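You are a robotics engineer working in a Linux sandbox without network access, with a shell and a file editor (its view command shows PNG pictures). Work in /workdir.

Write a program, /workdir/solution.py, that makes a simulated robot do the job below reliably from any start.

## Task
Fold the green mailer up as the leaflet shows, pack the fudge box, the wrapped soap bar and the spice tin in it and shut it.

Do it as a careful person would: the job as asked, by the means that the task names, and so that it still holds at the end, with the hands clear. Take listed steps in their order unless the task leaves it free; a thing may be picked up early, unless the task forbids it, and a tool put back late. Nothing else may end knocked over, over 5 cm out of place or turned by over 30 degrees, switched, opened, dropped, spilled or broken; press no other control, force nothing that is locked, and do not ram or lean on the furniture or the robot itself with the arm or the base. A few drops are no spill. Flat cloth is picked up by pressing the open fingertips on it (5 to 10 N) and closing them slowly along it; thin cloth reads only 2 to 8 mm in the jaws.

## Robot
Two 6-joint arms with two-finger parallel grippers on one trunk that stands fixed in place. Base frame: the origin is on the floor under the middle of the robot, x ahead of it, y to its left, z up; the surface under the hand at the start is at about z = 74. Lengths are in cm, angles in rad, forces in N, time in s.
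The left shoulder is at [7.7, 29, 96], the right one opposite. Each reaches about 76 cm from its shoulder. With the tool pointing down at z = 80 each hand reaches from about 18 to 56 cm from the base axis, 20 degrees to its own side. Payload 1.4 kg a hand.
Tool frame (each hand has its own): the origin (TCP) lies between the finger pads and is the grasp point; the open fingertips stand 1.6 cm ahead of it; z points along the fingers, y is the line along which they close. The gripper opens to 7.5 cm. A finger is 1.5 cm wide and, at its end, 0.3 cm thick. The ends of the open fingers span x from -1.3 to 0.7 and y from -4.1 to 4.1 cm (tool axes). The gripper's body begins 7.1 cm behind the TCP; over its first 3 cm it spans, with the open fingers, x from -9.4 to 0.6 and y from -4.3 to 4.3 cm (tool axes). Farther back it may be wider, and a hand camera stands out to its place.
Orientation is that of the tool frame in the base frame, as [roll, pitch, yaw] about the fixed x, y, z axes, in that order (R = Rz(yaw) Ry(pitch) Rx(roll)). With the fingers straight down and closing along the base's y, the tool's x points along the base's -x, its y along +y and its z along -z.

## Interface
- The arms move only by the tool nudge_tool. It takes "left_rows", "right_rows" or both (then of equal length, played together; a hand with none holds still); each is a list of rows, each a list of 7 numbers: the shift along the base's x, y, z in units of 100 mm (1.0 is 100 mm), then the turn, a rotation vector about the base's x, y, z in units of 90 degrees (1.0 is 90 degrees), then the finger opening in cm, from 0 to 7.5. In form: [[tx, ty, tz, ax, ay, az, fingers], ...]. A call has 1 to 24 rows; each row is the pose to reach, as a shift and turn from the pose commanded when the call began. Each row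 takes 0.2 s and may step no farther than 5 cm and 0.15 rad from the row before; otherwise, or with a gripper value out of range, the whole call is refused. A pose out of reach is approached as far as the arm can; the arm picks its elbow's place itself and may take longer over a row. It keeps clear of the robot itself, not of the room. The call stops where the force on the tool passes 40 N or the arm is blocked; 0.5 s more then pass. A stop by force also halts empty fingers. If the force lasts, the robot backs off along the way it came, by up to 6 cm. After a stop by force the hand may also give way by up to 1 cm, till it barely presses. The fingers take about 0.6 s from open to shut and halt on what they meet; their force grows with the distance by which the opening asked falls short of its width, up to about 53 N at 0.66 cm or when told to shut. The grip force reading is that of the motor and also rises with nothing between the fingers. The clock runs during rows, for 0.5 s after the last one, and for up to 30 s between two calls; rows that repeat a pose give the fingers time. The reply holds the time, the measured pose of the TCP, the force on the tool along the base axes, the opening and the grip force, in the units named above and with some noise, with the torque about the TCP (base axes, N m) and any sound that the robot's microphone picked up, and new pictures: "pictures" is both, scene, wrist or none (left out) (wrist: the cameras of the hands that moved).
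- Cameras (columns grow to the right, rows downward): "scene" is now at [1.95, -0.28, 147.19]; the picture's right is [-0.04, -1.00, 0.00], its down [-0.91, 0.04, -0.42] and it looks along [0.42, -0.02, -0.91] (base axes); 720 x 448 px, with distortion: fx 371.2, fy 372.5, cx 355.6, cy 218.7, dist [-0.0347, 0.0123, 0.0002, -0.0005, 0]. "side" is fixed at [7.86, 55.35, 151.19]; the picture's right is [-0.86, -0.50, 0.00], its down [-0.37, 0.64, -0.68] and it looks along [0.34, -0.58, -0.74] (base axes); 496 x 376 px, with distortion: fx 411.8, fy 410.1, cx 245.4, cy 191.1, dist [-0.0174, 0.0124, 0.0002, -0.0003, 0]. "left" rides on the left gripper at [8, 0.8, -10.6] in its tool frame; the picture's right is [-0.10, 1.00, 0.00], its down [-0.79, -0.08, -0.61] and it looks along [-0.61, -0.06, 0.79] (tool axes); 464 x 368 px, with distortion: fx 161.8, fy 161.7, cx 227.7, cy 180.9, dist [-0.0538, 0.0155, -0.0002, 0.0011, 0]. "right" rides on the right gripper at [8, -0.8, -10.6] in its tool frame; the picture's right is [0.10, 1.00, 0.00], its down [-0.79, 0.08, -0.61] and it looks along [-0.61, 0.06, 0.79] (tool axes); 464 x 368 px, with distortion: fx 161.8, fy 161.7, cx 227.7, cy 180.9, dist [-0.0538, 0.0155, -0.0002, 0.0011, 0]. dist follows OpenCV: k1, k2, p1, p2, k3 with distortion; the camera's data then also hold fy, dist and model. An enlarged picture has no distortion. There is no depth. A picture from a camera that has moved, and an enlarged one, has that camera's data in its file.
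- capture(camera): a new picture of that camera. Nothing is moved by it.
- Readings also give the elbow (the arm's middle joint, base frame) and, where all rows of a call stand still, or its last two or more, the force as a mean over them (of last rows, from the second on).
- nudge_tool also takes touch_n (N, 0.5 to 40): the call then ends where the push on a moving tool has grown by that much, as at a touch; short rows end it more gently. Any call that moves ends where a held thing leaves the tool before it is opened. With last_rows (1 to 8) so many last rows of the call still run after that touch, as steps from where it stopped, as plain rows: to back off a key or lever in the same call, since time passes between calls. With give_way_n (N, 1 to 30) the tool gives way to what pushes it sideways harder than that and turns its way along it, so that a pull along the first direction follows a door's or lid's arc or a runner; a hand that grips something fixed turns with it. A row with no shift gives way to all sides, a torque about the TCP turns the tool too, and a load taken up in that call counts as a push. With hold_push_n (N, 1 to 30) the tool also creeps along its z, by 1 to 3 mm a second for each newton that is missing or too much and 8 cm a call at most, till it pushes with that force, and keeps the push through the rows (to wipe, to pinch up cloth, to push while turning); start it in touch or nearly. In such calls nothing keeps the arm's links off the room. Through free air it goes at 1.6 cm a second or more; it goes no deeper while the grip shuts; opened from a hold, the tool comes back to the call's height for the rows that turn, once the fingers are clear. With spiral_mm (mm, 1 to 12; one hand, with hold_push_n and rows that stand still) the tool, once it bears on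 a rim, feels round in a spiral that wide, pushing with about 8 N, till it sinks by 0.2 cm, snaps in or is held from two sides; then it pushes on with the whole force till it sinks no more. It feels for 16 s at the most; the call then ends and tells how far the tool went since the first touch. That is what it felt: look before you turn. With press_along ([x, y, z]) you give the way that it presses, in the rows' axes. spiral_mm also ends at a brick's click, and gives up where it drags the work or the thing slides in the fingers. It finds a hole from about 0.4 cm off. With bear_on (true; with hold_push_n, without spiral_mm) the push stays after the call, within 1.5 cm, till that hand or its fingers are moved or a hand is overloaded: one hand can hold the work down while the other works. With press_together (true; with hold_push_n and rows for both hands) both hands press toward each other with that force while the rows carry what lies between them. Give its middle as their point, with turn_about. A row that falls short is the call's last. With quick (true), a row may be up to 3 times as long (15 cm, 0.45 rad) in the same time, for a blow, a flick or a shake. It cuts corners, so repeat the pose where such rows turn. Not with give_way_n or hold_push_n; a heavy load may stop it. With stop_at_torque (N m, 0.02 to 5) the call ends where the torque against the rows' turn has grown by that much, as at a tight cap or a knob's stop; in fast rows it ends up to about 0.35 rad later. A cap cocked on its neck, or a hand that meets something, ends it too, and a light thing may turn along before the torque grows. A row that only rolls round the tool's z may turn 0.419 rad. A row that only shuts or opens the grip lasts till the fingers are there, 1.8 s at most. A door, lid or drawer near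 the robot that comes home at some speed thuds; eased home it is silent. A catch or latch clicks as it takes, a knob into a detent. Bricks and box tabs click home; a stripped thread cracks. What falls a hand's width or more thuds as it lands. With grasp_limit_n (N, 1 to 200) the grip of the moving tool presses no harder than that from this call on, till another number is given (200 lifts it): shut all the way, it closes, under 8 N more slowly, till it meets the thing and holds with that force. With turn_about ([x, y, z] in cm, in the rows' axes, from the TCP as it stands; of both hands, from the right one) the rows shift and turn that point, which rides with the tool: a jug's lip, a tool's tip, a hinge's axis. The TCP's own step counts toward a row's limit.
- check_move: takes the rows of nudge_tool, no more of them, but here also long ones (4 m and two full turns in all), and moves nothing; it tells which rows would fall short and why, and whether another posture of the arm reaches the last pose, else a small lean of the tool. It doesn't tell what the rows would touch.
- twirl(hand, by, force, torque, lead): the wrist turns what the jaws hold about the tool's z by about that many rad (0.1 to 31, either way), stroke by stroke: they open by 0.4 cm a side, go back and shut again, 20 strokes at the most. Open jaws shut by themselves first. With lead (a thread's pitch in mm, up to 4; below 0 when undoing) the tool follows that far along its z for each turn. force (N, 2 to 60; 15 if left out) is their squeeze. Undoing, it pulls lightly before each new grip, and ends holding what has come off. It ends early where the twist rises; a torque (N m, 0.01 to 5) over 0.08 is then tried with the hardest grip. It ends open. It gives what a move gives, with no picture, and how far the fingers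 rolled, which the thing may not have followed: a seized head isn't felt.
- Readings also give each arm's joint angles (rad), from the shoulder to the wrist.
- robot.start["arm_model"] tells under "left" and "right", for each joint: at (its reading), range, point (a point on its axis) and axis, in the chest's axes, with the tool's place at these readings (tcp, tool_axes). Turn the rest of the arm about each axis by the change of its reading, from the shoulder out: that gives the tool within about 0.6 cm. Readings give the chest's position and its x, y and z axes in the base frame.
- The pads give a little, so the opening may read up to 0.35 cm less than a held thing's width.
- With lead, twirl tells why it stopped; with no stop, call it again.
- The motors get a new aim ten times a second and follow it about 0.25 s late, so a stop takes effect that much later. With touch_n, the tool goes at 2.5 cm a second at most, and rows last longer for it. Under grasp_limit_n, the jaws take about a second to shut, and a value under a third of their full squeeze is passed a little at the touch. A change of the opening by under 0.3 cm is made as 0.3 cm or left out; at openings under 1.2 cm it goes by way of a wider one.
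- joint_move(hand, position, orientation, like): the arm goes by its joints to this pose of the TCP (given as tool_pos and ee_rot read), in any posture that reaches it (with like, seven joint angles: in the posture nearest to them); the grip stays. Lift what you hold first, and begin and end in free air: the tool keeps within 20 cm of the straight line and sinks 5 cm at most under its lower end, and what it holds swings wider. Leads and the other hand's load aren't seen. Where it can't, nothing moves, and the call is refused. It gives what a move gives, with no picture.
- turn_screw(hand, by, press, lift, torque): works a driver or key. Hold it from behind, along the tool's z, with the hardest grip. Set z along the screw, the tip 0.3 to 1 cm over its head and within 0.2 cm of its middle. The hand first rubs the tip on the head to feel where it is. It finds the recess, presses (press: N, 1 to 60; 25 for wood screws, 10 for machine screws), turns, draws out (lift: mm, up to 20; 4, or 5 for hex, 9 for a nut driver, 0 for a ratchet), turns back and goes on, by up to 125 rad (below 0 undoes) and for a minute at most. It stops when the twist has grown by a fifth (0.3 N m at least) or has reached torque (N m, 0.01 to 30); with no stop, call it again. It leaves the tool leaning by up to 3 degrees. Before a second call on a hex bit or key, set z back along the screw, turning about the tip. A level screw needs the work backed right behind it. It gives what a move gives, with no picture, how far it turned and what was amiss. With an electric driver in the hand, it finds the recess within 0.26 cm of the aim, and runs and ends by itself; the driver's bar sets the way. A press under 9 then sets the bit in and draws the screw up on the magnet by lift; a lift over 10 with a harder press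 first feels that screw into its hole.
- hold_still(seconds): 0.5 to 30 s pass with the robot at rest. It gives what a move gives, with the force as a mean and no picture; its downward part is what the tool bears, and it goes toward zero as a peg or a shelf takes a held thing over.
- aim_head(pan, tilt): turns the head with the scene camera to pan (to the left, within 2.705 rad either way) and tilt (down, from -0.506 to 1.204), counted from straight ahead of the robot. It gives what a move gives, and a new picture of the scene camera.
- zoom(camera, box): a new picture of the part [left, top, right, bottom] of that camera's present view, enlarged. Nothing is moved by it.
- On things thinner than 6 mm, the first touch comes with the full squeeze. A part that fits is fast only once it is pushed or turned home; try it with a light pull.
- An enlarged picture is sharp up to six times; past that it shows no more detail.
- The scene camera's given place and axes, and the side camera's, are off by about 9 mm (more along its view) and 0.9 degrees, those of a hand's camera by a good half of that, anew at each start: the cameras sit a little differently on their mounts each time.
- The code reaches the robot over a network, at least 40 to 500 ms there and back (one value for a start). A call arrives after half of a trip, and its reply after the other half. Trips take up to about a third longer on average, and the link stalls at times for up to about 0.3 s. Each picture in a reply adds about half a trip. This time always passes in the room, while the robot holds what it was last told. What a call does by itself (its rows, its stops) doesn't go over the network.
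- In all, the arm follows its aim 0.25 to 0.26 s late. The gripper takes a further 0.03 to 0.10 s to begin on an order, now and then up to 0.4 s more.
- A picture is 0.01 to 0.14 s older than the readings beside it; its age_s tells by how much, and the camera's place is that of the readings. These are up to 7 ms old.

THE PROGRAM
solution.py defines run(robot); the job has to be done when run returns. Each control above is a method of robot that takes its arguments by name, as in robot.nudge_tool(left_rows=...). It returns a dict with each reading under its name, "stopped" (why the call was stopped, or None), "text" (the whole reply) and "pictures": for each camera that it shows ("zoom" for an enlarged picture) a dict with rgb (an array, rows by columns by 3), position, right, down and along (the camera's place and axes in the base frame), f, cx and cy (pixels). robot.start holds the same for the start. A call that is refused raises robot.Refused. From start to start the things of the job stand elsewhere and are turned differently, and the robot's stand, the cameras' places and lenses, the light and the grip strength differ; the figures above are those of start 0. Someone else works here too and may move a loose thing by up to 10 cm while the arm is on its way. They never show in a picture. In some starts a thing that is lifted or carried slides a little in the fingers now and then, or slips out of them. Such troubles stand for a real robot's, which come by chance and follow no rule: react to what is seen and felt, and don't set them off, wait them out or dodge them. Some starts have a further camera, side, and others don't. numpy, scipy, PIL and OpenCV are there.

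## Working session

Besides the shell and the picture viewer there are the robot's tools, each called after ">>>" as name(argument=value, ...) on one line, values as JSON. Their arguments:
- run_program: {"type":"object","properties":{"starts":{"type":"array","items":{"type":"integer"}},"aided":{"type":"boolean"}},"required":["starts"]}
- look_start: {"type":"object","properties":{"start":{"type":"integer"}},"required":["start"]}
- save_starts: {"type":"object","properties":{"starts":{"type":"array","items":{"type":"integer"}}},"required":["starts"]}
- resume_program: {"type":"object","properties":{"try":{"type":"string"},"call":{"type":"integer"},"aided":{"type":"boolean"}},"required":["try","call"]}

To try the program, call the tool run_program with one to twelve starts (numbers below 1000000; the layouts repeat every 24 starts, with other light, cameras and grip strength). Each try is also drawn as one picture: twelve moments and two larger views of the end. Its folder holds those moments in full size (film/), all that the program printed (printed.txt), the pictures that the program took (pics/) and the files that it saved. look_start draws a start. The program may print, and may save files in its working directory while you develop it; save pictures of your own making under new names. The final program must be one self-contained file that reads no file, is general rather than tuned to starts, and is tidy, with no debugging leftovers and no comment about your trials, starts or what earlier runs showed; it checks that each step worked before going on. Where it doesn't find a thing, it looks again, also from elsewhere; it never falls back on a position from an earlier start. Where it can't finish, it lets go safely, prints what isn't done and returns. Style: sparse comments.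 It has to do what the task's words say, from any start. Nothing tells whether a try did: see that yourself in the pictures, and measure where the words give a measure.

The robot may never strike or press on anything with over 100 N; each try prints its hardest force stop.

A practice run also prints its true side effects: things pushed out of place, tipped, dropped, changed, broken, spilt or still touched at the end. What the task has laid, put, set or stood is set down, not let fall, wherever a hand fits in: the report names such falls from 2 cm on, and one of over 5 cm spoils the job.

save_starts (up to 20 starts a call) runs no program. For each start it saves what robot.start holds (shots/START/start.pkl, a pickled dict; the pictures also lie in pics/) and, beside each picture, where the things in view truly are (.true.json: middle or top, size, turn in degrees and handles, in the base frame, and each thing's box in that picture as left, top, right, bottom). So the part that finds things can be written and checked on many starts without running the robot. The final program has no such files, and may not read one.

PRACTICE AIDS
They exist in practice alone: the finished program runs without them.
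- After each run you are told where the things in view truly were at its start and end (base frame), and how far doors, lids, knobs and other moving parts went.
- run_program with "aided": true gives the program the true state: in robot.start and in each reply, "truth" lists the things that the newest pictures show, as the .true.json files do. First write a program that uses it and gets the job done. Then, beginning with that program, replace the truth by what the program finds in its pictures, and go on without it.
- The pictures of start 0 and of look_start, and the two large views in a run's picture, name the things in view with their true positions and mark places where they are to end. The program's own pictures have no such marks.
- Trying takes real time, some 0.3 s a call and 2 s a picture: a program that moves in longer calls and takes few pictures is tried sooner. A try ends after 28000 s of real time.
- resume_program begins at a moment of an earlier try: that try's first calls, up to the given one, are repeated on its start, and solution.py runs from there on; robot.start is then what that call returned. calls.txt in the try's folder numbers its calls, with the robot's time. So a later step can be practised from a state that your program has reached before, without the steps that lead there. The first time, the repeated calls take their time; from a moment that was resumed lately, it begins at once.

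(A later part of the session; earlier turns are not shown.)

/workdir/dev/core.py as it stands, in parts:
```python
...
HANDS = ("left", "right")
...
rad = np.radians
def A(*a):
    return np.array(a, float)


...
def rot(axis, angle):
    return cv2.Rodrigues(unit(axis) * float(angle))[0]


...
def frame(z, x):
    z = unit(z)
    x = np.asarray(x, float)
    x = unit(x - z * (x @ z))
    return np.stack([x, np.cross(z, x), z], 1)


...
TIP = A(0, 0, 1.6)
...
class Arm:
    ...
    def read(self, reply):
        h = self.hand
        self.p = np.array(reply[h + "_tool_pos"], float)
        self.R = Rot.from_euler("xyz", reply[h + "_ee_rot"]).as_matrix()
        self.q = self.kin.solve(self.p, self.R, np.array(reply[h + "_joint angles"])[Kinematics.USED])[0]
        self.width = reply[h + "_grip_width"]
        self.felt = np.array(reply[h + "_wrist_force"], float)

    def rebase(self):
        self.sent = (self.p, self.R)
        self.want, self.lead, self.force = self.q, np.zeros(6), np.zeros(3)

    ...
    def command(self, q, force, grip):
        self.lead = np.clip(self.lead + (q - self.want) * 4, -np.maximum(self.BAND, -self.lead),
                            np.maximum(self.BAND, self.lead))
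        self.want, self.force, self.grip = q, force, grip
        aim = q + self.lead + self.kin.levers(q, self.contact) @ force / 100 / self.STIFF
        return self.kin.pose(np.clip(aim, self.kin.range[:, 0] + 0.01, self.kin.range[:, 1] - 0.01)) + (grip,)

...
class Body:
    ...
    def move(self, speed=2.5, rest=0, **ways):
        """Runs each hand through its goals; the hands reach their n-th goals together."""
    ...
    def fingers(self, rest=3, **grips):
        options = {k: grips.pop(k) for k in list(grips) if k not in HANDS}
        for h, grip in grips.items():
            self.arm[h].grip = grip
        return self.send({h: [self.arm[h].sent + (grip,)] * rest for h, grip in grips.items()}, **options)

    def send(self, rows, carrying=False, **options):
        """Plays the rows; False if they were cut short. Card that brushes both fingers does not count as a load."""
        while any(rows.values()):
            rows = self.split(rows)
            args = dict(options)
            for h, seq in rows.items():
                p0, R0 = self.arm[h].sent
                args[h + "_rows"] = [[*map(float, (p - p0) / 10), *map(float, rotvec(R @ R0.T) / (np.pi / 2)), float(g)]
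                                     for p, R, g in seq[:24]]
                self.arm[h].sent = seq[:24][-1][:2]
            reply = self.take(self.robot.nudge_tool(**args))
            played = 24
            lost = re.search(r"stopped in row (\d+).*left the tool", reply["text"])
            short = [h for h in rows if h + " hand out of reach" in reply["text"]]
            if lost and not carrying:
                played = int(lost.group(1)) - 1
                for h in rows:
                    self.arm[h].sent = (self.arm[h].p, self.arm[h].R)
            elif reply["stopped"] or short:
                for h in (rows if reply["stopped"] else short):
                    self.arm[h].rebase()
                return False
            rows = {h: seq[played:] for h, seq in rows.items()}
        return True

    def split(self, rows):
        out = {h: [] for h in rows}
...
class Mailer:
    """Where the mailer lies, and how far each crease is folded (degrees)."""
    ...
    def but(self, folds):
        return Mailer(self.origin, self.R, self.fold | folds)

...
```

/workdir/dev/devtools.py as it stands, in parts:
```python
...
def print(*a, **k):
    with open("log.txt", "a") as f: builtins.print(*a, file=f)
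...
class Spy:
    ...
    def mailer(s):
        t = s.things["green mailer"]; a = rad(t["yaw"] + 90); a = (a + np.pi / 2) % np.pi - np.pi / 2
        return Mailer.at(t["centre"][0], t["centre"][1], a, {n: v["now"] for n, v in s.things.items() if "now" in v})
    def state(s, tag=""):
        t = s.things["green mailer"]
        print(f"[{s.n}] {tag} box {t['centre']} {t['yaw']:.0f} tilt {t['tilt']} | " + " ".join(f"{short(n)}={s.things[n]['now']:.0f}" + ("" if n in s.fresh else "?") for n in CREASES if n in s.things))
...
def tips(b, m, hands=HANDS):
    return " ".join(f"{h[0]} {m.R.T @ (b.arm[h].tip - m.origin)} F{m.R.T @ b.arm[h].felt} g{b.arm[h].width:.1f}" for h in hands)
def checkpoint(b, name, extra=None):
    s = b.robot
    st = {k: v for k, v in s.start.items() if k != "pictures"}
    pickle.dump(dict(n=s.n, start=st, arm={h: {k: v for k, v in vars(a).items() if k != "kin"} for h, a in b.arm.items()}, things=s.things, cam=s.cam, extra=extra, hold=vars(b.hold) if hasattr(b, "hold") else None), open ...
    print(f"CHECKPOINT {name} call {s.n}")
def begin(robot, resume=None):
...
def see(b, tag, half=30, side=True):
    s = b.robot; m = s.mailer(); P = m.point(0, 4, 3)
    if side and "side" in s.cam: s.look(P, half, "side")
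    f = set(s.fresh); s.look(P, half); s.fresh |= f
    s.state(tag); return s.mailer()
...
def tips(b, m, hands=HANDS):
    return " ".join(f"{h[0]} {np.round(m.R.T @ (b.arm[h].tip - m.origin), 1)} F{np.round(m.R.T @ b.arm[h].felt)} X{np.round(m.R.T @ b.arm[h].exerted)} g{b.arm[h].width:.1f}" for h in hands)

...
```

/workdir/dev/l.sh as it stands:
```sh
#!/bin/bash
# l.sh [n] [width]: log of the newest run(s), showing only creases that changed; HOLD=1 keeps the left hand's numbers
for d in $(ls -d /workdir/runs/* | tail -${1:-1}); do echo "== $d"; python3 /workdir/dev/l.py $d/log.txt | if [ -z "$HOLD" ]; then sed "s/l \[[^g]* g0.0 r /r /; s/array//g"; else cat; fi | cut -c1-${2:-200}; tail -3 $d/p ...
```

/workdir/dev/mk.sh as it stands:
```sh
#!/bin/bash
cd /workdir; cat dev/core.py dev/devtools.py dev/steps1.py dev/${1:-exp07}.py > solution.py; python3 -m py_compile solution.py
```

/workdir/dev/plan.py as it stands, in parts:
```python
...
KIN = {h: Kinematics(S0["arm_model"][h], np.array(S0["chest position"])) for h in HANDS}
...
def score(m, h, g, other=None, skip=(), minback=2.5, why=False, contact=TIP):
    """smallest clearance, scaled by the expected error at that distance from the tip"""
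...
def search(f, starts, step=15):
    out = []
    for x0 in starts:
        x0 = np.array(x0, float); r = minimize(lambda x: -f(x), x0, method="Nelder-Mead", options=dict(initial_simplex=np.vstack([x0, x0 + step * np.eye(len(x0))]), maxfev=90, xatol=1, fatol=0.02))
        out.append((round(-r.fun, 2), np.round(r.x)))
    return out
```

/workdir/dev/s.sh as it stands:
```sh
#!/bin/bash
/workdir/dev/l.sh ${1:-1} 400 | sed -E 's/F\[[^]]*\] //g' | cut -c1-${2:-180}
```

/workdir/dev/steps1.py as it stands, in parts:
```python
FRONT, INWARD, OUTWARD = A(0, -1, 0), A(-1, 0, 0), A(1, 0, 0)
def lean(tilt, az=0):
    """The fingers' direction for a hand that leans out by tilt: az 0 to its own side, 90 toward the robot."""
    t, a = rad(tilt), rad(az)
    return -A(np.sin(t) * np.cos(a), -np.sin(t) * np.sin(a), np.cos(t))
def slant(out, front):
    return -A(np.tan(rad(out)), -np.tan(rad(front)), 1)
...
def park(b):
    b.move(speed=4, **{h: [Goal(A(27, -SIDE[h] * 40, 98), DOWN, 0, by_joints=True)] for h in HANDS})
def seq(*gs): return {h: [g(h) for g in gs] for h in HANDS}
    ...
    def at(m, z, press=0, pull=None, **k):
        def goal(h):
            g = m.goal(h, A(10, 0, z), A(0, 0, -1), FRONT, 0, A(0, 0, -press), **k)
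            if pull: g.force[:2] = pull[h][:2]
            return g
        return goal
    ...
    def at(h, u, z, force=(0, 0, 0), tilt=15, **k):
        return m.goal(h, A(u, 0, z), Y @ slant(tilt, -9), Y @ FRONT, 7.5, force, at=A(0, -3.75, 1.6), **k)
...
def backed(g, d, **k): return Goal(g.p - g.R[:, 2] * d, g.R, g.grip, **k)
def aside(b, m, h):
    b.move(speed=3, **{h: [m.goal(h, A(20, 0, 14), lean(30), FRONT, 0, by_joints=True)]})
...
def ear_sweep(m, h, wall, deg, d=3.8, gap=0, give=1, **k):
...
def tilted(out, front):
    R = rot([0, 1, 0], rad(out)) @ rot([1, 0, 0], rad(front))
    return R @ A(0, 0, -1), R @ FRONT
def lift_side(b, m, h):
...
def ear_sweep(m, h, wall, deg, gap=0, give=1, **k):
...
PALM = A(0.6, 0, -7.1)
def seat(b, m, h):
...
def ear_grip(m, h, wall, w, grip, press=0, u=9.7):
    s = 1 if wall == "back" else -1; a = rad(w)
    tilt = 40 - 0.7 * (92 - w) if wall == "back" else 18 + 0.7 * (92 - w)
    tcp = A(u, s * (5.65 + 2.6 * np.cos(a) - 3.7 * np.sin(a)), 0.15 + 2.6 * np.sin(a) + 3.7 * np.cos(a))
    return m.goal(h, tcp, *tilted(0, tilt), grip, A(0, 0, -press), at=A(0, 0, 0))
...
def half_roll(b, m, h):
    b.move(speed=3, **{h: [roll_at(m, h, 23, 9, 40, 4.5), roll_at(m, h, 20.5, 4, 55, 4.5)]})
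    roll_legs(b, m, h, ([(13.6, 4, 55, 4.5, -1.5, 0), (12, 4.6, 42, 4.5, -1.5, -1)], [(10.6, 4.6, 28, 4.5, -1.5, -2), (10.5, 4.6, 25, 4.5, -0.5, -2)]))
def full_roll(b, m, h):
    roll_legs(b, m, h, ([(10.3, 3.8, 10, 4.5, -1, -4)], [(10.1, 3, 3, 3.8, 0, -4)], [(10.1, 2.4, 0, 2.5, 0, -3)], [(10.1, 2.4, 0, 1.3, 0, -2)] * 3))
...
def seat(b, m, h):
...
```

```bash
cd /workdir; dev/s.sh
```

```text
== /workdir/runs/059_start7
l [-6.8 3.1 5.2] X[1 4 -9] g4.5 [146] box [37.1, -0.8, 74.1] -87 tilt 0 | front=70 back=60 LO=97 LT=12 LI=93 LFE=114 LBE=104 RI=39 RFE=90 RBE=85
l [-6.9 3.6 5.3] X[2 9 -17] g4.1 [147] box [37.4, -0.9, 74.1] -89 tilt 0 | LT=9 LI=99 LFE=109 LBE=102
l [-7.2 4.5 5.4] X[2 7 -15] g3.5 [148] box [37.9, -1.0, 74.1] -91 tilt 0 | LO=93 LT=-1 LI=115 LFE=98 LBE=96
l [-7.9 4.6 5.4] X[1 6 -12] g2.4 [149] box [38.0, -1.0, 74.1] -91 tilt 0 | LO=90 LT=8 LI=121 LFE=90 LBE=90
palm [-8.3 -2.8 9.9] l [-8 4.6 5.3] X[2 7 -12] g2.3 54.9 [150] | LT=14 LI=118
palm [-8.3 -2.8 9.9] l [-8 4.6 5.3] X[2 7 -12] g2.2 54.0 [151] | 
palm [-8.5 -3 9.3] l [-8.1 4.5 4.7] X[2 9 -26] g2.2 52.8 [152] box [38.1, -1.0, 74.1] -91 tilt 0 | back=62 LT=16
 >>[153] stopped in row 4 (left hand): the force on the tool passed its limit at 41 N (the readings are from after the stop); the commanded pose is now the measured one [155] ABORT

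    see(b, "ABORT"); raise RuntimeError("stopped")
                     ^^^^^^^^^^^^^^^^^^^^^^^^^^^^^
RuntimeError: stopped
```

```bash
cd /workdir
cat > dev/t3.py <<'EOF'
exec(open('/workdir/dev/plan.py').read()); exec(open('/workdir/dev/steps1.py').read())
def ori(t,az,roll):
    z=lean(t,az); x=frame(z,rot([0,0,1],-rad(az))@FRONT)[:,0]; return z, rot(-z,rad(roll))@x
m=Mailer.at(37,0,0,{'front':80,'back':86,'lid':0,'left inner':40,'right inner':40,'right wing':5,'right front ear':-13})
H=m.goal('left',A(6.5,0.3,0.3),*tilted(0,31),0)
for d in (-14,20,60,100,140):
    k=m.but({'right back ear':d}); g0=ear_sweep(k,'right','back',d,give=0); tip=m.R.T@(g0.p+g0.R@TIP-m.origin)+A(0,0,0.4)
    for grip,by in ((0,0),(5,1),(5,-1)):
        G=lambda x:k.goal('right',tip,*ori(*x),grip,at=A(0,by*grip/2,1.6))
        f=lambda x:score(k,'right',G(x),H,skip=('right back ear',) if grip==0 else (),minback=2.5 if grip==0 else 4)
        az=np.interp(d,[-14,140],[-10,35])
        print(d,grip,by,' || '.join(f"{x} {score(k,'right',G(x),H,skip=('right back ear',),why=True)}"[:48] for v,x in search(f,[(60,az,0),(50,az,70),(55,az,-50)])),flush=True)
EOF
time python3 dev/t3.py
```

```text
-14 0 0 [ 55. -12.  10.] table:3.1 right wing:3.2 right  || [ 54. -17.  11.] right wing:3.2 table:3.3 ik:3.4 || [ 36. -24. -39.] right wing:3.4 table:3.5 ik:3.6
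-14 5 1 [ 45. -24.  48.] ik:2.6 table:2.6 right wing:2.6 || [ 45. -24.  48.] ik:2.6 table:2.6 right wing:2.6 || [ 31. -33. -33.] right inner:2.7 ik:2.7 right wi
-14 5 -1 [ 71. -11.   9.] right wing:1.7 table:2.4 ik:2.6 || [56.  3. 71.] right wing:0.9 table:0.9 right inn || [ 36. -28. -32.] ik:2.6 right wing:2.7 lid:3.0
20 0 0 [ 58. -19.  14.] table:2.8 right wing:2.9 right  || [ 56. -21.  19.] right wing:2.5 ik:2.8 table:3.1 || [ 38. -20. -63.] table:2.6 right inner:2.7 right
20 5 1 [45. -4. 21.] table:1.9 right wing:2.1 right inn || [52. 41. 72.] right wing:0.8 table:0.9 right inn || [ 39. -37.   6.] ik:1.3 right wing:1.5 table:2.7
20 5 -1 [60.  1.  0.] right wing:0.1 right inner:0.4 ik: || [56.  4. 69.] right wing:1.0 table:1.1 right inn || [ 42. -27. -47.] right wing:2.4 table:2.7 ik:2.8
60 0 0 [35. 70. -8.] right wing:2.4 right inner:2.4 rig || [43. 39. 67.] right wing:0.1 right inner:1.3 lid || [ 44.  11. -30.] right wing:0.9 right inner:1.0 
60 5 1 [48.  9.  6.] right inner:0.2 table:1.3 right to || [52. 42. 86.] right wing:1.1 table:1.2 right inn || [ 22.  40. -47.] right wing:1.5 ik:1.6 right inn
60 5 -1 [62. 25.  2.] right wing:0.0 right inner:0.3 rig || [50. 68. 59.] right front ear:1.9 right wing:2.0 || [ 45.  28. -33.] right wing:-0.1 right inner:0.2
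100 0 0 [48. 57. 14.] right inner:2.1 right front ear:2. || [45. 23. 91.] right wing:0.1 right inner:1.1 lid || [ 30.  45. -42.] right inner:1.2 ik:1.2 right wi
100 5 1 [29. 62.  4.] right inner:1.7 right front ear:1. || [46. 77. 69.] table:2.2 right wing:2.2 right fro || [ 21.  47. -32.] right wing:1.9 right front ear:
100 5 -1 [61. 23. -1.] right wing:-0.1 right inner:0.9 li || [52. 67. 53.] front:2.7 right wing:2.7 right fro || [ 46.  30. -37.] right wing:-0.1 right inner:0.0
140 0 0 [60. 36. 14.] right wing:0.6 right inner:0.7 rig || [46. 45. 67.] right wing:0.1 right front ear:0.4 || [ 33.  58. -22.] right wing:1.4 ik:1.5 front:1.5
140 5 1 [39. 39. 25.] right wing:-0.0 back:1.3 lid:1.4 || [51. 45. 66.] right wing:0.2 table:0.8 right inn || [ 19.  51. -29.] right wing:1.2 front:1.3 ik:1.4
140 5 -1 [63. 50. 35.] table:2.1 right wing:2.1 right fro || [48. 39. 88.] front:0.8 right wing:0.9 lid:0.9 || [ 39.  34. -22.] lid:-0.2 right wing:-0.1 right 
real	0m22.404s
user	0m21.147s
sys	0m1.357s
```

```bash
cd /workdir; cat > dev/t3.py <<'EOF'
exec(open('/workdir/dev/plan.py').read()); exec(open('/workdir/dev/steps1.py').read())
def ori(t,az,roll):
    z=lean(t,az); x=frame(z,rot([0,0,1],-rad(az))@FRONT)[:,0]; return z, rot(-z,rad(roll))@x
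m=Mailer.at(37,0,0,{'front':80,'back':86,'lid':0,'left inner':40,'right inner':40,'right wing':5,'right front ear':-13})
H=m.goal('left',A(6.5,0.3,0.3),*tilted(0,31),0)
for d in (20,45,70,100,140):
    k=m.but({'right back ear':d}); g0=ear_sweep(k,'right','back',d,give=0); tip=m.R.T@(g0.p+g0.R@TIP-m.origin)+A(0,0,0.4)
    G=lambda x:k.goal('right',tip,*ori(*x),0)
    f=lambda x:score(k,'right',G(x),H,skip=('right back ear',))
    R=sorted(((f((t,az,r)),(t,az,r)) for t in (35,45,55,63) for az in ((-20,0,20,40,60) if d<60 else (20,35,50,65,80)) for r in (-45,-20,5,30,55)),reverse=True)
    print(d,np.round(tip,1),' '.join(f"{x}:{v:.1f}" for v,x in R[:9]).replace(', ',','),flush=True)
EOF
time python3 dev/t3.py
```

```text
20 [12.6  5.3  2.8] (55,-20,5):2.6 (55,-20,30):1.9 (35,-20,-45):1.8 (63,-20,5):1.7 (45,60,5):1.5 (35,0,-45):1.5 (55,0,30):1.5 (63,-20,30):1.4 (45,40,5):1.4
45 [11.9  4.3  2.9] (35,60,-20):1.7 (63,-20,5):1.7 (45,60,5):1.6 (55,-20,5):1.5 (45,40,5):1.5 (63,-20,30):1.5 (45,-20,-45):1.4 (45,60,30):1.4 (55,60,30):1.3
70 [11.   3.4  2.9] (55,65,30):2.1 (35,80,5):1.9 (45,65,5):1.8 (45,80,30):1.7 (35,50,-20):1.7 (45,50,5):1.7 (35,65,5):1.6 (45,65,30):1.5 (35,65,-20):1.5
100 [9.6 2.9 2.8] (45,80,55):1.9 (45,50,5):1.7 (55,65,30):1.6 (55,50,30):1.5 (35,50,-20):1.5 (35,65,5):1.4 (55,80,55):1.3 (55,65,55):1.3 (55,50,55):1.3
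140 [7.3 3.1 2.3] (45,80,55):1.7 (63,50,30):1.1 (55,65,55):1.0 (45,65,55):1.0 (55,50,55):0.9 (35,80,5):0.7 (35,65,-20):0.7 (35,50,-20):0.6 (55,50,30):0.5
real	0m4.610s
user	0m4.564s
sys	0m0.248s
```

```bash
cd /workdir; cat >> dev/steps1.py <<'EOF'
def ridge(m, h, z, grip, fz=0, out=0, **k): return m.goal(h, A(9.55, 3.1 - 1.15 * max(z - 2.5, 0), z), *tilted(out, 49), grip, A(0, 0, fz), **k)
def seat(b, m, h):
    def show():
        a = b.arm[h]; print("palm", np.round(m.R.T @ (a.p + a.R @ PALM - m.origin), 1), tips(b, m, [h]), b.reply[h + "_gripper_force"]); b.robot.state()
    b.arm[h].contact = PALM
    for z, fz, grip in ((2.2, 0, 0.6), (2.2, 0, 1.2), (1.6, -12, 1.2), (1.6, -22, 1.2), (1.6, -20, 0.6), (1.8, -3, 0.6), (1.8, -3, 1.2), (1.6, -24, 1.2)):
        b.move(speed=1, rest=4, **{h: [ridge(m, h, z, grip, fz)]}); show()
        if "click" in b.reply["text"]: break
    b.move(speed=1, **{h: [ridge(m, h, 1.6, 1.2)]}); b.arm[h].contact = TIP
def leave_side(b, m, h):
    b.move(speed=1.5, **{h: [ridge(m, h, 2.5, 3), ridge(m, h, 8.5, 3)]})
EOF
cat > dev/exp07.py <<'EOF'

def run(robot):
    b, s, _ = begin(robot, ("058_start7", "left"))
    g = ear_grip(Mailer.at(37, -0.8, 0.04), "right", "back", 90, 3)
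    b.move(speed=2, right=[backed(g, 9)]); aside(b, s.mailer(), "right"); m = see(b, "clear", side=False)
    m = Mailer.at(37.5, 0, 0)
    b.move(speed=1, rest=3, left=[ridge(m, "left", 1.8, 0, -6, -3)]); m = see(b, "held", side=False)
    lift_side(b, m, "right"); m = see(b, "lifted", side=False); half_roll(b, m, "right"); full_roll(b, m, "right"); seat(b, m, "right"); m = see(b, "seated", side=False)
    b.fingers(left=3, right=3)
    leave_side(b, m, "right"); leave_side(b, m, "left"); park(b)
    m = see(b, "sides", 18); checkpoint(b, "sides")
EOF
dev/mk.sh
```

```text
(no output)
```

>>> resume_program(try="058_start7", call=171, aided=true)

```text
start 7: the program ran to its end; ended at 435 s after 33 calls; force stops 0; side effects: none; picture: runs/060_start7/film.png
truly, at the start (base frame, cm): green mailer middle [36.7, -3.3, 74.1], turned -53.0 degrees; fudge box middle [35.0, -34.4, 75.0], turned -104.0 degrees; green mailer inside top [37.0, -3.1, 74.3], turned -53.0 degrees; wrapped soap bar middle [49.4, -33.0, 75.0], turned -94.0 degrees; spice tin middle [44.8, 30.7, 75.0], turned -104.0 degrees; green mailer right front ear middle [37.0, -18.1, 74.1], turned to -0.0 degrees (shut 90.0, open 0.0); green mailer front wall middle [29.7, -8.5, 74.1], turned to 0.0 degrees (shut 90.0, open 0.0); green mailer right outer wall middle [44.4, -13.7, 74.1], turned to -0.0 degrees (shut 90.0, open 0.0); green mailer right wall top middle [46.4, -16.4, 74.1], turned to 0.0 degrees (shut 90.0, open 0.0); green mailer left outer wall middle [28.9, 7.0, 74.1], turned to -0.0 degrees (shut 90.0, open 0.0); green mailer left wall top middle [26.9, 9.7, 74.1], turned to 0.0 degrees (shut 90.0, open 0.0); green mailer right inner wall middle [48.4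, -19.1, 74.1], turned to 0.0 degrees (shut 90.0, open 0.0); green mailer left front ear middle [22.6, 1.2, 74.1], turned to -0.0 degrees (shut 90.0, open 0.0); green mailer left inner wall middle [24.9, 12.4, 74.1], turned to 0.0 degrees (shut 90.0, open 0.0); green mailer left back ear middle [36.3, 11.4, 74.1], turned to 0.0 degrees (shut 90.0, open 0.0); green mailer back wall middle [43.6, 1.9, 74.1], turned to -0.0 degrees (shut 90.0, open 0.0)
truly, at the end (base frame, cm): green mailer middle [42.1, -8.3, 74.3], turned -86.0 degrees; fudge box middle [35.0, -34.4, 75.0], turned -104.0 degrees; green mailer inside top [42.5, -8.3, 74.5], turned -86.0 degrees; wrapped soap bar middle [49.4, -33.0, 75.0], turned -94.0 degrees; spice tin middle [44.8, 30.7, 75.0], turned -104.0 degrees; green mailer right lid wing middle [47.2, -17.6, 86.3], turned to 60.6 degrees (shut 90.0, open 0.0); green mailer right inner wall middle [43.6, -27.3, 75.9], turned to 39.3 degrees (shut 90.0, open 0.0); green mailer right front ear middle [39.6, -18.1, 77.5], turned to 88.4 degrees (shut 90.0, open 0.0); green mailer right wall top middle [43.4, -24.6, 74.2], turned to 0.7 degrees (shut 90.0, open 0.0); green mailer right outer wall middle [43.1, -21.2, 74.3], turned to -4.3 degrees (shut 90.0, open 0.0); green mailer right back ear middle [46.1, -17.7, 77.5], turned to 84.8 degrees (shut 90.0, open 0.0); green mailer tuck flap middle [48.9, -7.4, 94.1], turned to -0.8 degrees (shut 90.0, open 0.0); green mailer lid middle [48.3, -7.6, 85.9], turned to -1.7 degrees (shut 90.0, open 0.0); green mailer front wall middle [36.4, -8.7, 77.4], turned to 88.4 degrees (shut 90.0, open 0.0); green mailer back wall middle [47.8, -7.8, 77.4], turned to 87.7 degrees (shut 90.0, open 0.0);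 green mailer left lid wing middle [47.5, 3.3, 85.8], turned to -0.1 degrees (shut 90.0, open 0.0)
truly, parts that move: green mailer right front ear turns from 90 (shut) to 0 (open) degrees: -0 at the start, -0 to 89.9 on the way, 88.4 at the end; green mailer front wall turns from 90 (shut) to 0 (open) degrees: 0 at the start, 0 to 88.4 on the way, 88.4 at the end; green mailer right outer wall turns from 90 (shut) to 0 (open) degrees: -0 at the start, -7 to 0.6 on the way, -4.3 at the end; green mailer right wall top turns from 90 (shut) to 0 (open) degrees: 0 at the start, 0 to 0.7 on the way, 0.7 at the end; green mailer left outer wall turns from 90 (shut) to 0 (open) degrees: -0 at the start, -0 to 90.5 on the way, 89.6 at the end; green mailer left wall top turns from 90 (shut) to 0 (open) degrees: 0 at the start, 0 to 85.3 on the way, 83 at the end; green mailer right inner wall turns from 90 (shut) to 0 (open) degrees: 0 at the start, 0 to 39.4 on the way, 39.3 at the end; green mailer left front ear turns from 90 (shut) to 0 (open) degrees: -0 at the start, -0 to 90 on the way, 89.5 at the end
```

```bash
cd /workdir; dev/s.sh
```

```text
== /workdir/runs/060_start7
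[174] clear box [38.9, -0.1, 74.4] -85 tilt 1 | front=88 back=88 LO=90 LT=84 LI=96 LFE=90 RI=39 RBE=85 RW=10
[176] held box [38.0, 0.1, 74.2] -91 tilt 1 | 
l [-9.2 2.3 1.8] X[-0 1 -6] g0.8 r [15.6 5 5.2] X[28 -26 20] g0.0 [178] | RFE=90
l [-9.8 2.5 1.8] X[0 -1 -5] g0.8 r [6.6 4.9 12.3] X[2 -10 4] g0.0 [179] box [38.8, 0.8, 74.4] -88 tilt 1 | lid=-5 RW=120
l [-9.8 2.5 1.8] X[0 -1 -6] g0.8 r [12.7 5.4 16.5] X[11 -16 10] g4.5 [180] box [38.7, 0.9, 74.2] -89 tilt 1 | lid=-2 RW=61
[181] lifted | 
r [8.9 8.4 9.2] X[31 -46 29] g4.5 [183] box [39.7, 2.2, 74.2] -84 tilt 1 | lid=-8 RW=89
r [8.1 9.9 9.5] X[20 -53 30] g4.5 [184] box [40.3, 2.9, 74.2] -82 tilt 0 | lid=-15 RW=99
r [8.3 9.8 9.2] X[5 -38 14] g4.5 [185] | lid=-11 RW=112
r [8.2 8.8 6.8] X[3 -32 12] g3.8 [186] box [40.2, 2.8, 74.2] -82 tilt 0 | lid=-3 RW=119
r [7.8 8.1 5.4] X[5 -30 14] g2.5 [187] box [40.1, 2.6, 74.2] -83 tilt 1 | RW=126
r [7.4 8.1 5.4] X[8 -33 18] g1.2 [188] box [40.1, 2.5, 74.2] -83 tilt 1 | RW=121
palm [7.8 0.2 9.1] r [7.4 8 5.3] X[8 -32 20] g0.7 0.0 [189] box [40.0, 2.4, 74.2] -83 tilt 1 | RBE=89 RW=118
palm [7.9 0.2 9.1] r [7.5 8 5.3] X[8 -32 20] g1.2 0.0 [190] box [40.0, 2.4, 74.2] -83 tilt 0 | RBE=85 RW=121
palm [9.4 -2.2 6.4] r [9 5.1 1.7] X[4 -19 5] g1.2 0.1 [191] box [39.7, 2.0, 74.2] -84 tilt 1 | RBE=80 RW=114
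palm [9.6 -2.6 6.1] r [9.3 4.7 1.3] X[3 -17 -6] g1.2 0.1 [192] box [39.7, 2.0, 74.2] -85 tilt 1 | RFE=88
palm [9.4 -2.8 6.1] r [8.9 4.4 1.3] X[4 -15 -4] g0.5 0.1 [193] box [39.6, 1.7, 74.2] -86 tilt 1 | RBE=89 RW=118
palm [8.9 -1.8 6.8] r [8.5 5.5 2.2] X[5 -21 16] g0.5 0.0 [194] box [39.5, 1.7, 74.2] -86 tilt 0 | lid=-6 RFE=90 RBE=96 RW=123
palm [8.9 -1.8 6.9] r [8.5 5.6 2.2] X[5 -21 15] g1.2 0.1 [195] | RBE=87 RW=128
palm [9.7 -2.8 6.1] r [9.4 4.4 1.2] X[3 -15 -9] g1.2 0.0 [196] box [39.5, 1.6, 74.2] -86 tilt 0 | lid=-3 RFE=88 RBE=85 RW=120
[198] seated | lid=-6 RBE=94 RW=132
[204] sides box [42.1, -8.3, 74.3] -86 tilt 1 | lid=-2 RO=-4 RBE=85 RW=61
CHECKPOINT sides call 204 
```

```bash
cd /workdir; cat > dev/j.py <<'EOF'
import pickle,sys,glob,numpy as np
np.set_printoptions(precision=2,suppress=True,linewidth=200)
d=sorted(glob.glob('/workdir/runs/*'))[-1] if len(sys.argv)<5 else sys.argv[4]
for e in pickle.load(open(d+'/log.pkl','rb')):
    if e['h'][0]==sys.argv[1] and int(sys.argv[2])<=e['n']<=int(sys.argv[3]): print(e['n'],'q',e['q'],'want',e['want'],'cmd',e['cmd'],'lead',e['lead'],e['F'])
EOF
python3 dev/j.py r 171 180; python3 dev/j.py r 160 172 runs/058_start7 | head -4; python3 -c "
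exec(open('dev/plan.py').read()); print(KIN['right'].range)"
```

```text
172 q [ 0.73  0.16  2.35 -0.16  2.03  0.53] want [0.74 0.12 2.4  0.08 1.99 0.58] cmd [0.75 0.1  2.41 0.09 2.   0.6 ] lead [ 0.01 -0.02  0.01  0.02  0.02  0.01] [ 0.4  0.3 -0.1]
173 q [0.06 0.52 1.49 0.89 0.99 0.16] want [ 0.03  0.56  1.55  1.07  1.05 -0.06] cmd [ 0.03  0.57  1.53  1.09  1.03 -0.08] lead [-0.01  0.02 -0.01  0.02 -0.02 -0.01] [-2.7 -0.7 -0.4]
175 q [0.06 0.52 1.49 0.9  0.97 0.15] want [ 0.03  0.56  1.55  1.07  1.05 -0.06] cmd [ 0.03  0.57  1.53  1.09  1.03 -0.08] lead [-0.01  0.02 -0.01  0.02 -0.02 -0.01] [-2.8 -0.1 -1.2]
177 q [-0.08  0.37  2.51 -0.54  0.85  0.61] want [-0.19  0.37  2.45 -0.13  0.77  0.2 ] cmd [-0.2   0.39  2.47 -0.15  0.76  0.22] lead [-0.    0.02  0.01 -0.02 -0.02  0.01] [0.4 0.1 0.7]
178 q [ 0.07  0.49  2.52 -0.71  1.02  0.65] want [-0.02  0.48  2.51 -0.4   0.92  0.36] cmd [-0.02  0.49  2.52 -0.42  0.94  0.37] lead [ 0.01  0.02  0.01 -0.02  0.02  0.01] [-0.2 -0.9  1.1]
179 q [0.65 0.34 1.91 0.36 1.91 0.61] want [0.65 0.33 1.97 0.51 1.86 0.61] cmd [0.66 0.35 1.95 0.49 1.85 0.63] lead [ 0.01  0.02 -0.01  0.02  0.02  0.01] [-2.  -3.5 -0.1]
180 q [0.36 0.06 2.17 0.18 1.53 0.52] want [0.32 0.04 2.22 0.38 1.49 0.41] cmd [0.31 0.03 2.21 0.4  1.47 0.4 ] lead [-0.01 -0.02 -0.01  0.02 -0.02 -0.01] [-0.9  0.9 -1.5]
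163 q [ 0.64  0.5   2.21 -0.36  1.98  0.49] want [ 0.64  0.49  2.29 -0.21  1.94  0.51] cmd [ 0.63  0.47  2.27 -0.19  1.94  0.52] lead [-0.01 -0.01 -0.01  0.02  0.    0.01] [-3.1  0.1  0.8]
164 q [ 0.64  0.5   2.21 -0.38  1.98  0.49] want [ 0.64  0.49  2.29 -0.21  1.94  0.51] cmd [ 0.63  0.47  2.27 -0.19  1.94  0.52] lead [-0.01 -0.01 -0.01  0.02  0.    0.01] [-0.2 -0.6  0.7]
165 q [ 0.64  0.5   2.21 -0.39  1.98  0.49] want [ 0.64  0.49  2.29 -0.21  1.94  0.51] cmd [ 0.63  0.47  2.27 -0.19  1.94  0.52] lead [-0.01 -0.01 -0.01  0.02  0.    0.01] [-0.8 -0.2 -0.3]
166 q [ 0.64  0.5   2.21 -0.38  1.98  0.49] want [ 0.64  0.49  2.29 -0.21  1.94  0.51] cmd [ 0.63  0.47  2.27 -0.19  1.94  0.52] lead [-0.01 -0.01 -0.01  0.02  0.    0.01] [-0.7 -0.4 -0.2]
[[-2.58  3.02]
 [-1.54  2.06]
 [ 0.03  3.05]
 [-1.54  1.54]
 [ 0.03  3.11]
 [-2.06  2.06]]
```

```bash
cd /workdir; python3 dev/j.py r 157 163 runs/057_start7 | cut -c1-200; grep -h ">>" runs/057_start7/log.txt | head -3; sed -n 158,163p runs/057_start7/calls.txt | cut -c1-200
```

```text
157 q [ 0.64  0.48  2.34 -0.27  1.93  0.48] want [ 0.64  0.48  2.32 -0.26  1.95  0.49] cmd [ 0.65  0.54  2.38 -0.11  1.9   0.5 ] lead [ 0.01 -0.02  0.01 -0.02  0.02  0.01] [ 1.3  0.8 10.3]
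158 q [ 0.64  0.48  2.34 -0.27  1.93  0.48] want [ 0.64  0.48  2.32 -0.26  1.95  0.49] cmd [ 0.65  0.54  2.38 -0.11  1.9   0.5 ] lead [ 0.01 -0.02  0.01 -0.02  0.02  0.01] [ 1.7  1.4 10.4]
159 q [ 0.64  0.48  2.34 -0.28  1.93  0.49] want [ 0.64  0.48  2.32 -0.26  1.95  0.49] cmd [ 0.65  0.54  2.38 -0.11  1.9   0.5 ] lead [ 0.01 -0.02  0.01 -0.02  0.02  0.01] [-2.2 -0.3  4.3]
160 q [ 0.64  0.48  2.34 -0.28  1.93  0.49] want [ 0.64  0.48  2.32 -0.26  1.95  0.49] cmd [ 0.65  0.54  2.38 -0.11  1.9   0.5 ] lead [ 0.01 -0.02  0.01 -0.02  0.02  0.01] [ 0.7 -0.6  0. ]
161 q [ 0.64  0.48  2.34 -0.28  1.93  0.49] want [ 0.64  0.48  2.32 -0.26  1.95  0.49] cmd [ 0.65  0.54  2.38 -0.11  1.9   0.5 ] lead [ 0.01 -0.02  0.01 -0.02  0.02  0.01] [ 0.2 -0.5  1.4]
162 q [ 0.64  0.48  2.34 -0.28  1.93  0.49] want [ 0.64  0.48  2.32 -0.26  1.95  0.49] cmd [ 0.65  0.54  2.38 -0.11  1.9   0.5 ] lead [ 0.01 -0.02  0.01 -0.02  0.02  0.01] [-0.8  0.   0.9]
163 q [ 0.64  0.48  2.33 -0.28  1.93  0.49] want [ 0.64  0.48  2.32 -0.26  1.95  0.49] cmd [ 0.65  0.54  2.38 -0.11  1.9   0.5 ] lead [ 0.01 -0.02  0.01 -0.02  0.02  0.01] [-0.1  0.3  0.9]
  >>[159] stopped in row 1 (left hand): the held thing left the tool; the commanded pose is now the measured one
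  >>[161] stopped in row 3 (left hand): the held thing left the tool; the commanded pose is now the measured one
158 346.0 s nudge_tool
159 347.8 s nudge_tool
160 348.8 s nudge_tool
161 350.4 s nudge_tool
162 351.4 s nudge_tool
163 353.4 s nudge_tool
```

```bash
cd /workdir
python3 - <<'EOF'
s=open('dev/core.py').read()
old=s[s.index("            if lost and not carrying:"):s.index("        return True\n\n    def split")]
new='''            if lost and not carrying:
                played = int(lost.group(1)) - 1
                for h, arm in self.arm.items():
                    rows.setdefault(h, [arm.sent + (arm.grip,)] * max(map(len, rows.values())))
                    arm.sent = (arm.p, arm.R)
            elif reply["stopped"] or short:
                for h in (HANDS if reply["stopped"] else short):
                    self.arm[h].rebase()
                return False
            rows = {h: seq[played:] for h, seq in rows.items()}
'''
open('dev/core.py','w').write(s.replace(old,new))
EOF
cat > dev/exp07.py <<'EOF'

def run(robot):
    b, s, _ = begin(robot, ("057_start7", "pinched"))
    m = s.mailer(); b.arm["right"].rebase()
    b.fingers(right=3, grasp_limit_n=200); s.state("freed")
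    b.move(speed=2, right=[backed(ear_grip(m, "right", "back", 92, 3), 9)]); aside(b, m, "right")
    seat(b, m, "left"); m = see(b, "clear", side=False)
    b.move(speed=1, rest=3, left=[ridge(m, "left", 1.8, 0, -6, -3)]); m = see(b, "held", side=False); checkpoint(b, "left")
    lift_side(b, m, "right"); m = see(b, "lifted", side=False); half_roll(b, m, "right"); full_roll(b, m, "right"); seat(b, m, "right"); m = see(b, "seated", side=False)
    b.fingers(left=3, right=3)
    leave_side(b, m, "right"); leave_side(b, m, "left"); park(b)
    m = see(b, "sides", 18); checkpoint(b, "sides")
EOF
dev/mk.sh
```

```text
(no output)
```

>>> resume_program(try="057_start7", call=162, aided=true)

```text
start 7: the program ran to its end; ended at 429 s after 38 calls; force stops 0; side effects: none; picture: runs/061_start7/film.png
truly, at the start (base frame, cm): green mailer middle [36.7, -3.3, 74.1], turned -53.0 degrees; fudge box middle [35.0, -34.4, 75.0], turned -104.0 degrees; green mailer inside top [37.0, -3.1, 74.3], turned -53.0 degrees; wrapped soap bar middle [49.4, -33.0, 75.0], turned -94.0 degrees; spice tin middle [44.8, 30.7, 75.0], turned -104.0 degrees; green mailer right front ear middle [37.0, -18.1, 74.1], turned to -0.0 degrees (shut 90.0, open 0.0); green mailer front wall middle [29.7, -8.5, 74.1], turned to 0.0 degrees (shut 90.0, open 0.0); green mailer right outer wall middle [44.4, -13.7, 74.1], turned to -0.0 degrees (shut 90.0, open 0.0); green mailer right wall top middle [46.4, -16.4, 74.1], turned to 0.0 degrees (shut 90.0, open 0.0); green mailer left outer wall middle [28.9, 7.0, 74.1], turned to -0.0 degrees (shut 90.0, open 0.0); green mailer left wall top middle [26.9, 9.7, 74.1], turned to 0.0 degrees (shut 90.0, open 0.0);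 green mailer right inner wall middle [48.4, -19.1, 74.1], turned to 0.0 degrees (shut 90.0, open 0.0); green mailer left front ear middle [22.6, 1.2, 74.1], turned to -0.0 degrees (shut 90.0, open 0.0); green mailer left inner wall middle [24.9, 12.4, 74.1], turned to 0.0 degrees (shut 90.0, open 0.0); green mailer left back ear middle [36.3, 11.4, 74.1], turned to 0.0 degrees (shut 90.0, open 0.0); green mailer back wall middle [43.6, 1.9, 74.1], turned to -0.0 degrees (shut 90.0, open 0.0)
truly, at the end (base frame, cm): green mailer middle [38.6, 1.4, 74.1], turned -91.0 degrees; fudge box middle [35.0, -34.4, 75.0], turned -104.0 degrees; green mailer inside top [39.0, 1.4, 74.3], turned -91.0 degrees; wrapped soap bar middle [49.4, -33.0, 75.0], turned -94.0 degrees; spice tin middle [44.8, 30.7, 75.0], turned -104.0 degrees; green mailer right inner wall middle [38.2, -13.8, 78.4], turned to 92.8 degrees (shut 90.0, open 0.0); green mailer left lid wing middle [44.5, 12.2, 85.8], turned to -0.1 degrees (shut 90.0, open 0.0); green mailer left wall top middle [38.8, 10.9, 80.3], turned to 79.2 degrees (shut 90.0, open 0.0); green mailer right wall top middle [38.2, -14.7, 75.6], turned to 7.9 degrees (shut 90.0, open 0.0); green mailer left front ear middle [35.6, 11.0, 77.1], turned to 89.5 degrees (shut 90.0, open 0.0); green mailer right lid wing middle [43.4, -9.6, 85.8], turned to 15.4 degrees (shut 90.0, open 0.0); green mailer left outer wall middle [38.8, 11.3, 77.2], turned to 89.6 degrees (shut 90.0, open 0.0); green mailer left inner wall middle [38.8, 10.5, 77.4], turned to 100.0 degrees (shut 90.0, open 0.0); green mailer right outer wall middle [38.3, -11.4, 74.8], turned to 12.3 degrees (shut 90.0, open 0.0); green mailer right front ear middle [35.1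, -8.5, 77.1], turned to 78.7 degrees (shut 90.0, open 0.0); green mailer right back ear middle [41.5, -8.6, 77.1], turned to 78.6 degrees (shut 90.0, open 0.0)
truly, parts that move: green mailer right front ear turns from 90 (shut) to 0 (open) degrees: -0 at the start, -0 to 89.7 on the way, 78.7 at the end; green mailer front wall turns from 90 (shut) to 0 (open) degrees: 0 at the start, 0 to 88.1 on the way, 88.1 at the end; green mailer right outer wall turns from 90 (shut) to 0 (open) degrees: -0 at the start, -5.6 to 51.6 on the way, 12.3 at the end; green mailer right wall top turns from 90 (shut) to 0 (open) degrees: 0 at the start, 0 to 19.3 on the way, 7.9 at the end; green mailer left outer wall turns from 90 (shut) to 0 (open) degrees: -0 at the start, -0 to 90.5 on the way, 89.6 at the end; green mailer left wall top turns from 90 (shut) to 0 (open) degrees: 0 at the start, 0 to 81.2 on the way, 79.2 at the end; green mailer right inner wall turns from 90 (shut) to 0 (open) degrees: 0 at the start, 0 to 154.7 on the way, 92.8 at the end; green mailer left front ear turns from 90 (shut) to 0 (open) degrees: -0 at the start, -0 to 90 on the way, 89.5 at the end
```

```bash
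cd /workdir; dev/s.sh
```

```text
== /workdir/runs/061_start7
[163] freed box [37.3, -0.7, 74.2] -89 tilt 0 | front=87 back=91 lid=-2 LO=90 LT=54 LI=122 LFE=90 RO=-2 RI=39 RFE=90 RBE=85 RW=6
palm [-9.7 -4.2 7.3] l [-9.6 2.7 2 ] X[0 1 -1] g0.8 33.6 [166] box [37.4, -0.3, 74.4] -90 tilt 1 | LT=57 RW=10
palm [-9.7 -4.1 7.3] l [-9.6 2.8 2 ] X[-0 0 0] g1.1 3.8 [167] box [37.5, -0.2, 74.4] -90 tilt 1 | LT=54
 >>[168] heard: click, click 
palm [-9.7 -4.2 6.8] l [-9.6 2.7 1.5] X[0 2 -14] g1.0 0.0 [168] box [37.5, -0.2, 74.5] -91 tilt 2 | LT=81 LI=99
[170] clear box [37.4, -0.2, 74.4] -91 tilt 2 | 
[172] held box [37.7, -0.4, 74.2] -92 tilt 0 | 
CHECKPOINT left call 172 
l [-9.1 2.4 1.6] X[-1 -0 -5] g0.8 r [18.4 -0.2 2.2] X[0 0 -0] g0.2 [174] | lid=0 RO=0 RT=2 RI=47
l [-9.5 2.7 1.6] X[-1 -2 -3] g0.9 r [12.8 -0.1 8.9] X[-7 -3 4] g0.2 [175] box [38.0, 0.1, 74.5] -93 tilt 2 | lid=-11 RO=52 RI=42 RBE=87 RW=28
l [-9.4 2.7 1.6] X[-1 -2 -3] g0.8 r [16 0.1 13.1] X[0 -0 0] g4.5 [176] box [38.0, 0.0, 74.1] -93 tilt 0 | lid=-1 RW=16
[177] lifted | RO=27
r [13.6 4.5 6.1] X[-11 0 -5] g4.4 [179] box [39.7, 2.1, 74.1] -86 tilt 0 | lid=-6 RO=45 RT=5 RI=53 RW=22
r [8.7 3 5.4] X[-1 1 -3] g4.5 [180] box [39.4, 1.4, 74.1] -87 tilt 0 | lid=-1 RO=21 RT=12 RI=125 RBE=85 RW=15
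r [8.3 1.9 3.1] X[-0 1 -2] g4.5 [181] | RO=16 RI=147
r [9 2 1.9] X[-0 -0 -1] g3.8 [182] | RO=8 RI=155
r [9.6 2.5 1.8] X[-1 0 -2] g2.5 [183] | RO=6 RFE=86
r [9.7 2.6 1.9] X[0 0 -1] g1.3 [184] | RO=8 RFE=80 RBE=79
palm [9.5 -4 7.4] r [9.3 2.9 2.2] X[0 1 -0] g0.7 0.2 [185] box [39.3, 1.2, 74.1] -88 tilt 0 | RO=12 RBE=81
palm [9.4 -3.9 7.5] r [9.2 3.1 2.3] X[0 0 -0] g1.2 0.1 [186] | RT=10
palm [9.9 -4.1 6.4] r [9.8 2.9 1.2] X[0 -1 -10] g1.2 0.6 [187] | RO=2 RT=18 RBE=79
palm [10 -4.3 6.2] r [10 2.6 0.9] X[0 -1 -19] g1.2 0.7 [188] | 
palm [9.9 -4.2 6.3] r [9.8 2.7 0.9] X[1 -2 -17] g0.7 5.8 [189] | RO=0
palm [9.8 -4.2 6.6] r [9.7 2.7 1.3] X[0 -1 -0] g0.6 0.8 [190] box [39.2, 1.0, 74.1] -88 tilt 0 | 
palm [9.9 -4.2 6.6] r [9.8 2.7 1.3] X[0 -1 -1] g1.2 0.6 [191] | 
palm [10.3 -4.6 6 ] r [10.3 2.2 0.5] X[-0 -1 -21] g1.2 1.4 [192] box [39.2, 1.0, 74.1] -89 tilt 0 | 
[194] seated | 
[200] sides box [38.6, 1.4, 74.1] -91 tilt 0 | front=89 LT=79 RO=12 RT=8 RI=93
CHECKPOINT sides call 200 
```

```bash
cd /workdir
cat >> dev/steps1.py <<'EOF'
def wing_back(b, m, h):
    def at(v, f=0, **k): return m.goal(h, A(12.8, v, 12.5), slant(25, 55), FRONT, 0, A(0, f, 0), **k)
    b.move(speed=3, **{h: [at(1, by_joints=True)]})
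    b.move(speed=1.5, **{h: [at(4.5), at(9, 3)]}); print(tips(b, m)); b.robot.state()
    b.move(speed=2.5, **{h: [at(2)]}); aside(b, m, h)
EOF
cat > dev/exp07.py <<'EOF'

def run(robot):
    b, s, _ = begin(robot, ("061_start7", "left"))
    m = s.mailer()
    wing_back(b, m, "right"); m = see(b, "wing", side=False)
    lift_side(b, m, "right"); m = see(b, "lifted", side=False); half_roll(b, m, "right"); full_roll(b, m, "right"); seat(b, m, "right"); m = see(b, "seated", side=False)
    b.fingers(left=3, right=3)
    leave_side(b, m, "right"); leave_side(b, m, "left"); park(b)
    m = see(b, "sides", 18); checkpoint(b, "sides")
EOF
dev/mk.sh
```

```text
(no output)
```

>>> resume_program(try="061_start7", call=172, aided=true)

```text
start 7: the program ran to its end; ended at 444 s after 34 calls; force stops 0; side effects: none; picture: runs/062_start7/film.png
truly, at the start (base frame, cm): green mailer middle [36.7, -3.3, 74.1], turned -53.0 degrees; fudge box middle [35.0, -34.4, 75.0], turned -104.0 degrees; green mailer inside top [37.0, -3.1, 74.3], turned -53.0 degrees; wrapped soap bar middle [49.4, -33.0, 75.0], turned -94.0 degrees; spice tin middle [44.8, 30.7, 75.0], turned -104.0 degrees; green mailer right front ear middle [37.0, -18.1, 74.1], turned to -0.0 degrees (shut 90.0, open 0.0); green mailer front wall middle [29.7, -8.5, 74.1], turned to 0.0 degrees (shut 90.0, open 0.0); green mailer right outer wall middle [44.4, -13.7, 74.1], turned to -0.0 degrees (shut 90.0, open 0.0); green mailer right wall top middle [46.4, -16.4, 74.1], turned to 0.0 degrees (shut 90.0, open 0.0); green mailer left outer wall middle [28.9, 7.0, 74.1], turned to -0.0 degrees (shut 90.0, open 0.0); green mailer left wall top middle [26.9, 9.7, 74.1], turned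 to 0.0 degrees (shut 90.0, open 0.0); green mailer right inner wall middle [48.4, -19.1, 74.1], turned to 0.0 degrees (shut 90.0, open 0.0); green mailer left front ear middle [22.6, 1.2, 74.1], turned to -0.0 degrees (shut 90.0, open 0.0); green mailer left inner wall middle [24.9, 12.4, 74.1], turned to 0.0 degrees (shut 90.0, open 0.0); green mailer left back ear middle [36.3, 11.4, 74.1], turned to 0.0 degrees (shut 90.0, open 0.0); green mailer back wall middle [43.6, 1.9, 74.1], turned to -0.0 degrees (shut 90.0, open 0.0)
truly, at the end (base frame, cm): green mailer middle [37.5, 0.0, 74.1], turned -96.0 degrees; fudge box middle [35.0, -34.4, 75.0], turned -104.0 degrees; green mailer inside top [37.9, 0.0, 74.3], turned -96.0 degrees; wrapped soap bar middle [49.4, -33.0, 75.0], turned -94.0 degrees; spice tin middle [44.8, 30.7, 75.0], turned -104.0 degrees; green mailer right wall top middle [36.0, -13.5, 79.3], turned to 40.1 degrees (shut 90.0, open 0.0); green mailer right lid wing middle [42.6, -11.5, 85.8], turned to -4.0 degrees (shut 90.0, open 0.0); green mailer right inner wall middle [36.3, -10.6, 80.4], turned to 74.0 degrees (shut 90.0, open 0.0); green mailer left lid wing middle [44.8, 10.2, 85.8], turned to -0.1 degrees (shut 90.0, open 0.0); green mailer left wall top middle [38.5, 9.5, 80.3], turned to 78.8 degrees (shut 90.0, open 0.0); green mailer right outer wall middle [36.2, -11.6, 76.6], turned to 51.8 degrees (shut 90.0, open 0.0); green mailer left front ear middle [35.3, 9.8, 77.2], turned to 89.5 degrees (shut 90.0, open 0.0); green mailer right front ear middle [33.2, -9.1, 77.2], turned to 88.5 degrees (shut 90.0, open 0.0); green mailer left outer wall middle [38.6, 9.8, 77.2], turned to 89.6 degrees (shut 90.0, open 0.0); green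 mailer left inner wall middle [38.5, 9.1, 77.4], turned to 100.4 degrees (shut 90.0, open 0.0); green mailer right back ear middle [39.7, -10.0, 77.2], turned to 85.1 degrees (shut 90.0, open 0.0)
truly, parts that move: green mailer right front ear turns from 90 (shut) to 0 (open) degrees: -0 at the start, -0 to 90.1 on the way, 88.5 at the end; green mailer front wall turns from 90 (shut) to 0 (open) degrees: 0 at the start, 0 to 88.1 on the way, 87.9 at the end; green mailer right outer wall turns from 90 (shut) to 0 (open) degrees: -0 at the start, -5.6 to 90.5 on the way, 51.8 at the end; green mailer right wall top turns from 90 (shut) to 0 (open) degrees: 0 at the start, -1.4 to 71.5 on the way, 40.1 at the end; green mailer left outer wall turns from 90 (shut) to 0 (open) degrees: -0 at the start, -0 to 90.5 on the way, 89.6 at the end; green mailer left wall top turns from 90 (shut) to 0 (open) degrees: 0 at the start, 0 to 80.8 on the way, 78.8 at the end; green mailer right inner wall turns from 90 (shut) to 0 (open) degrees: 0 at the start, 0 to 137.1 on the way, 74 at the end; green mailer left front ear turns from 90 (shut) to 0 (open) degrees: -0 at the start, -0 to 90 on the way, 89.5 at the end
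```

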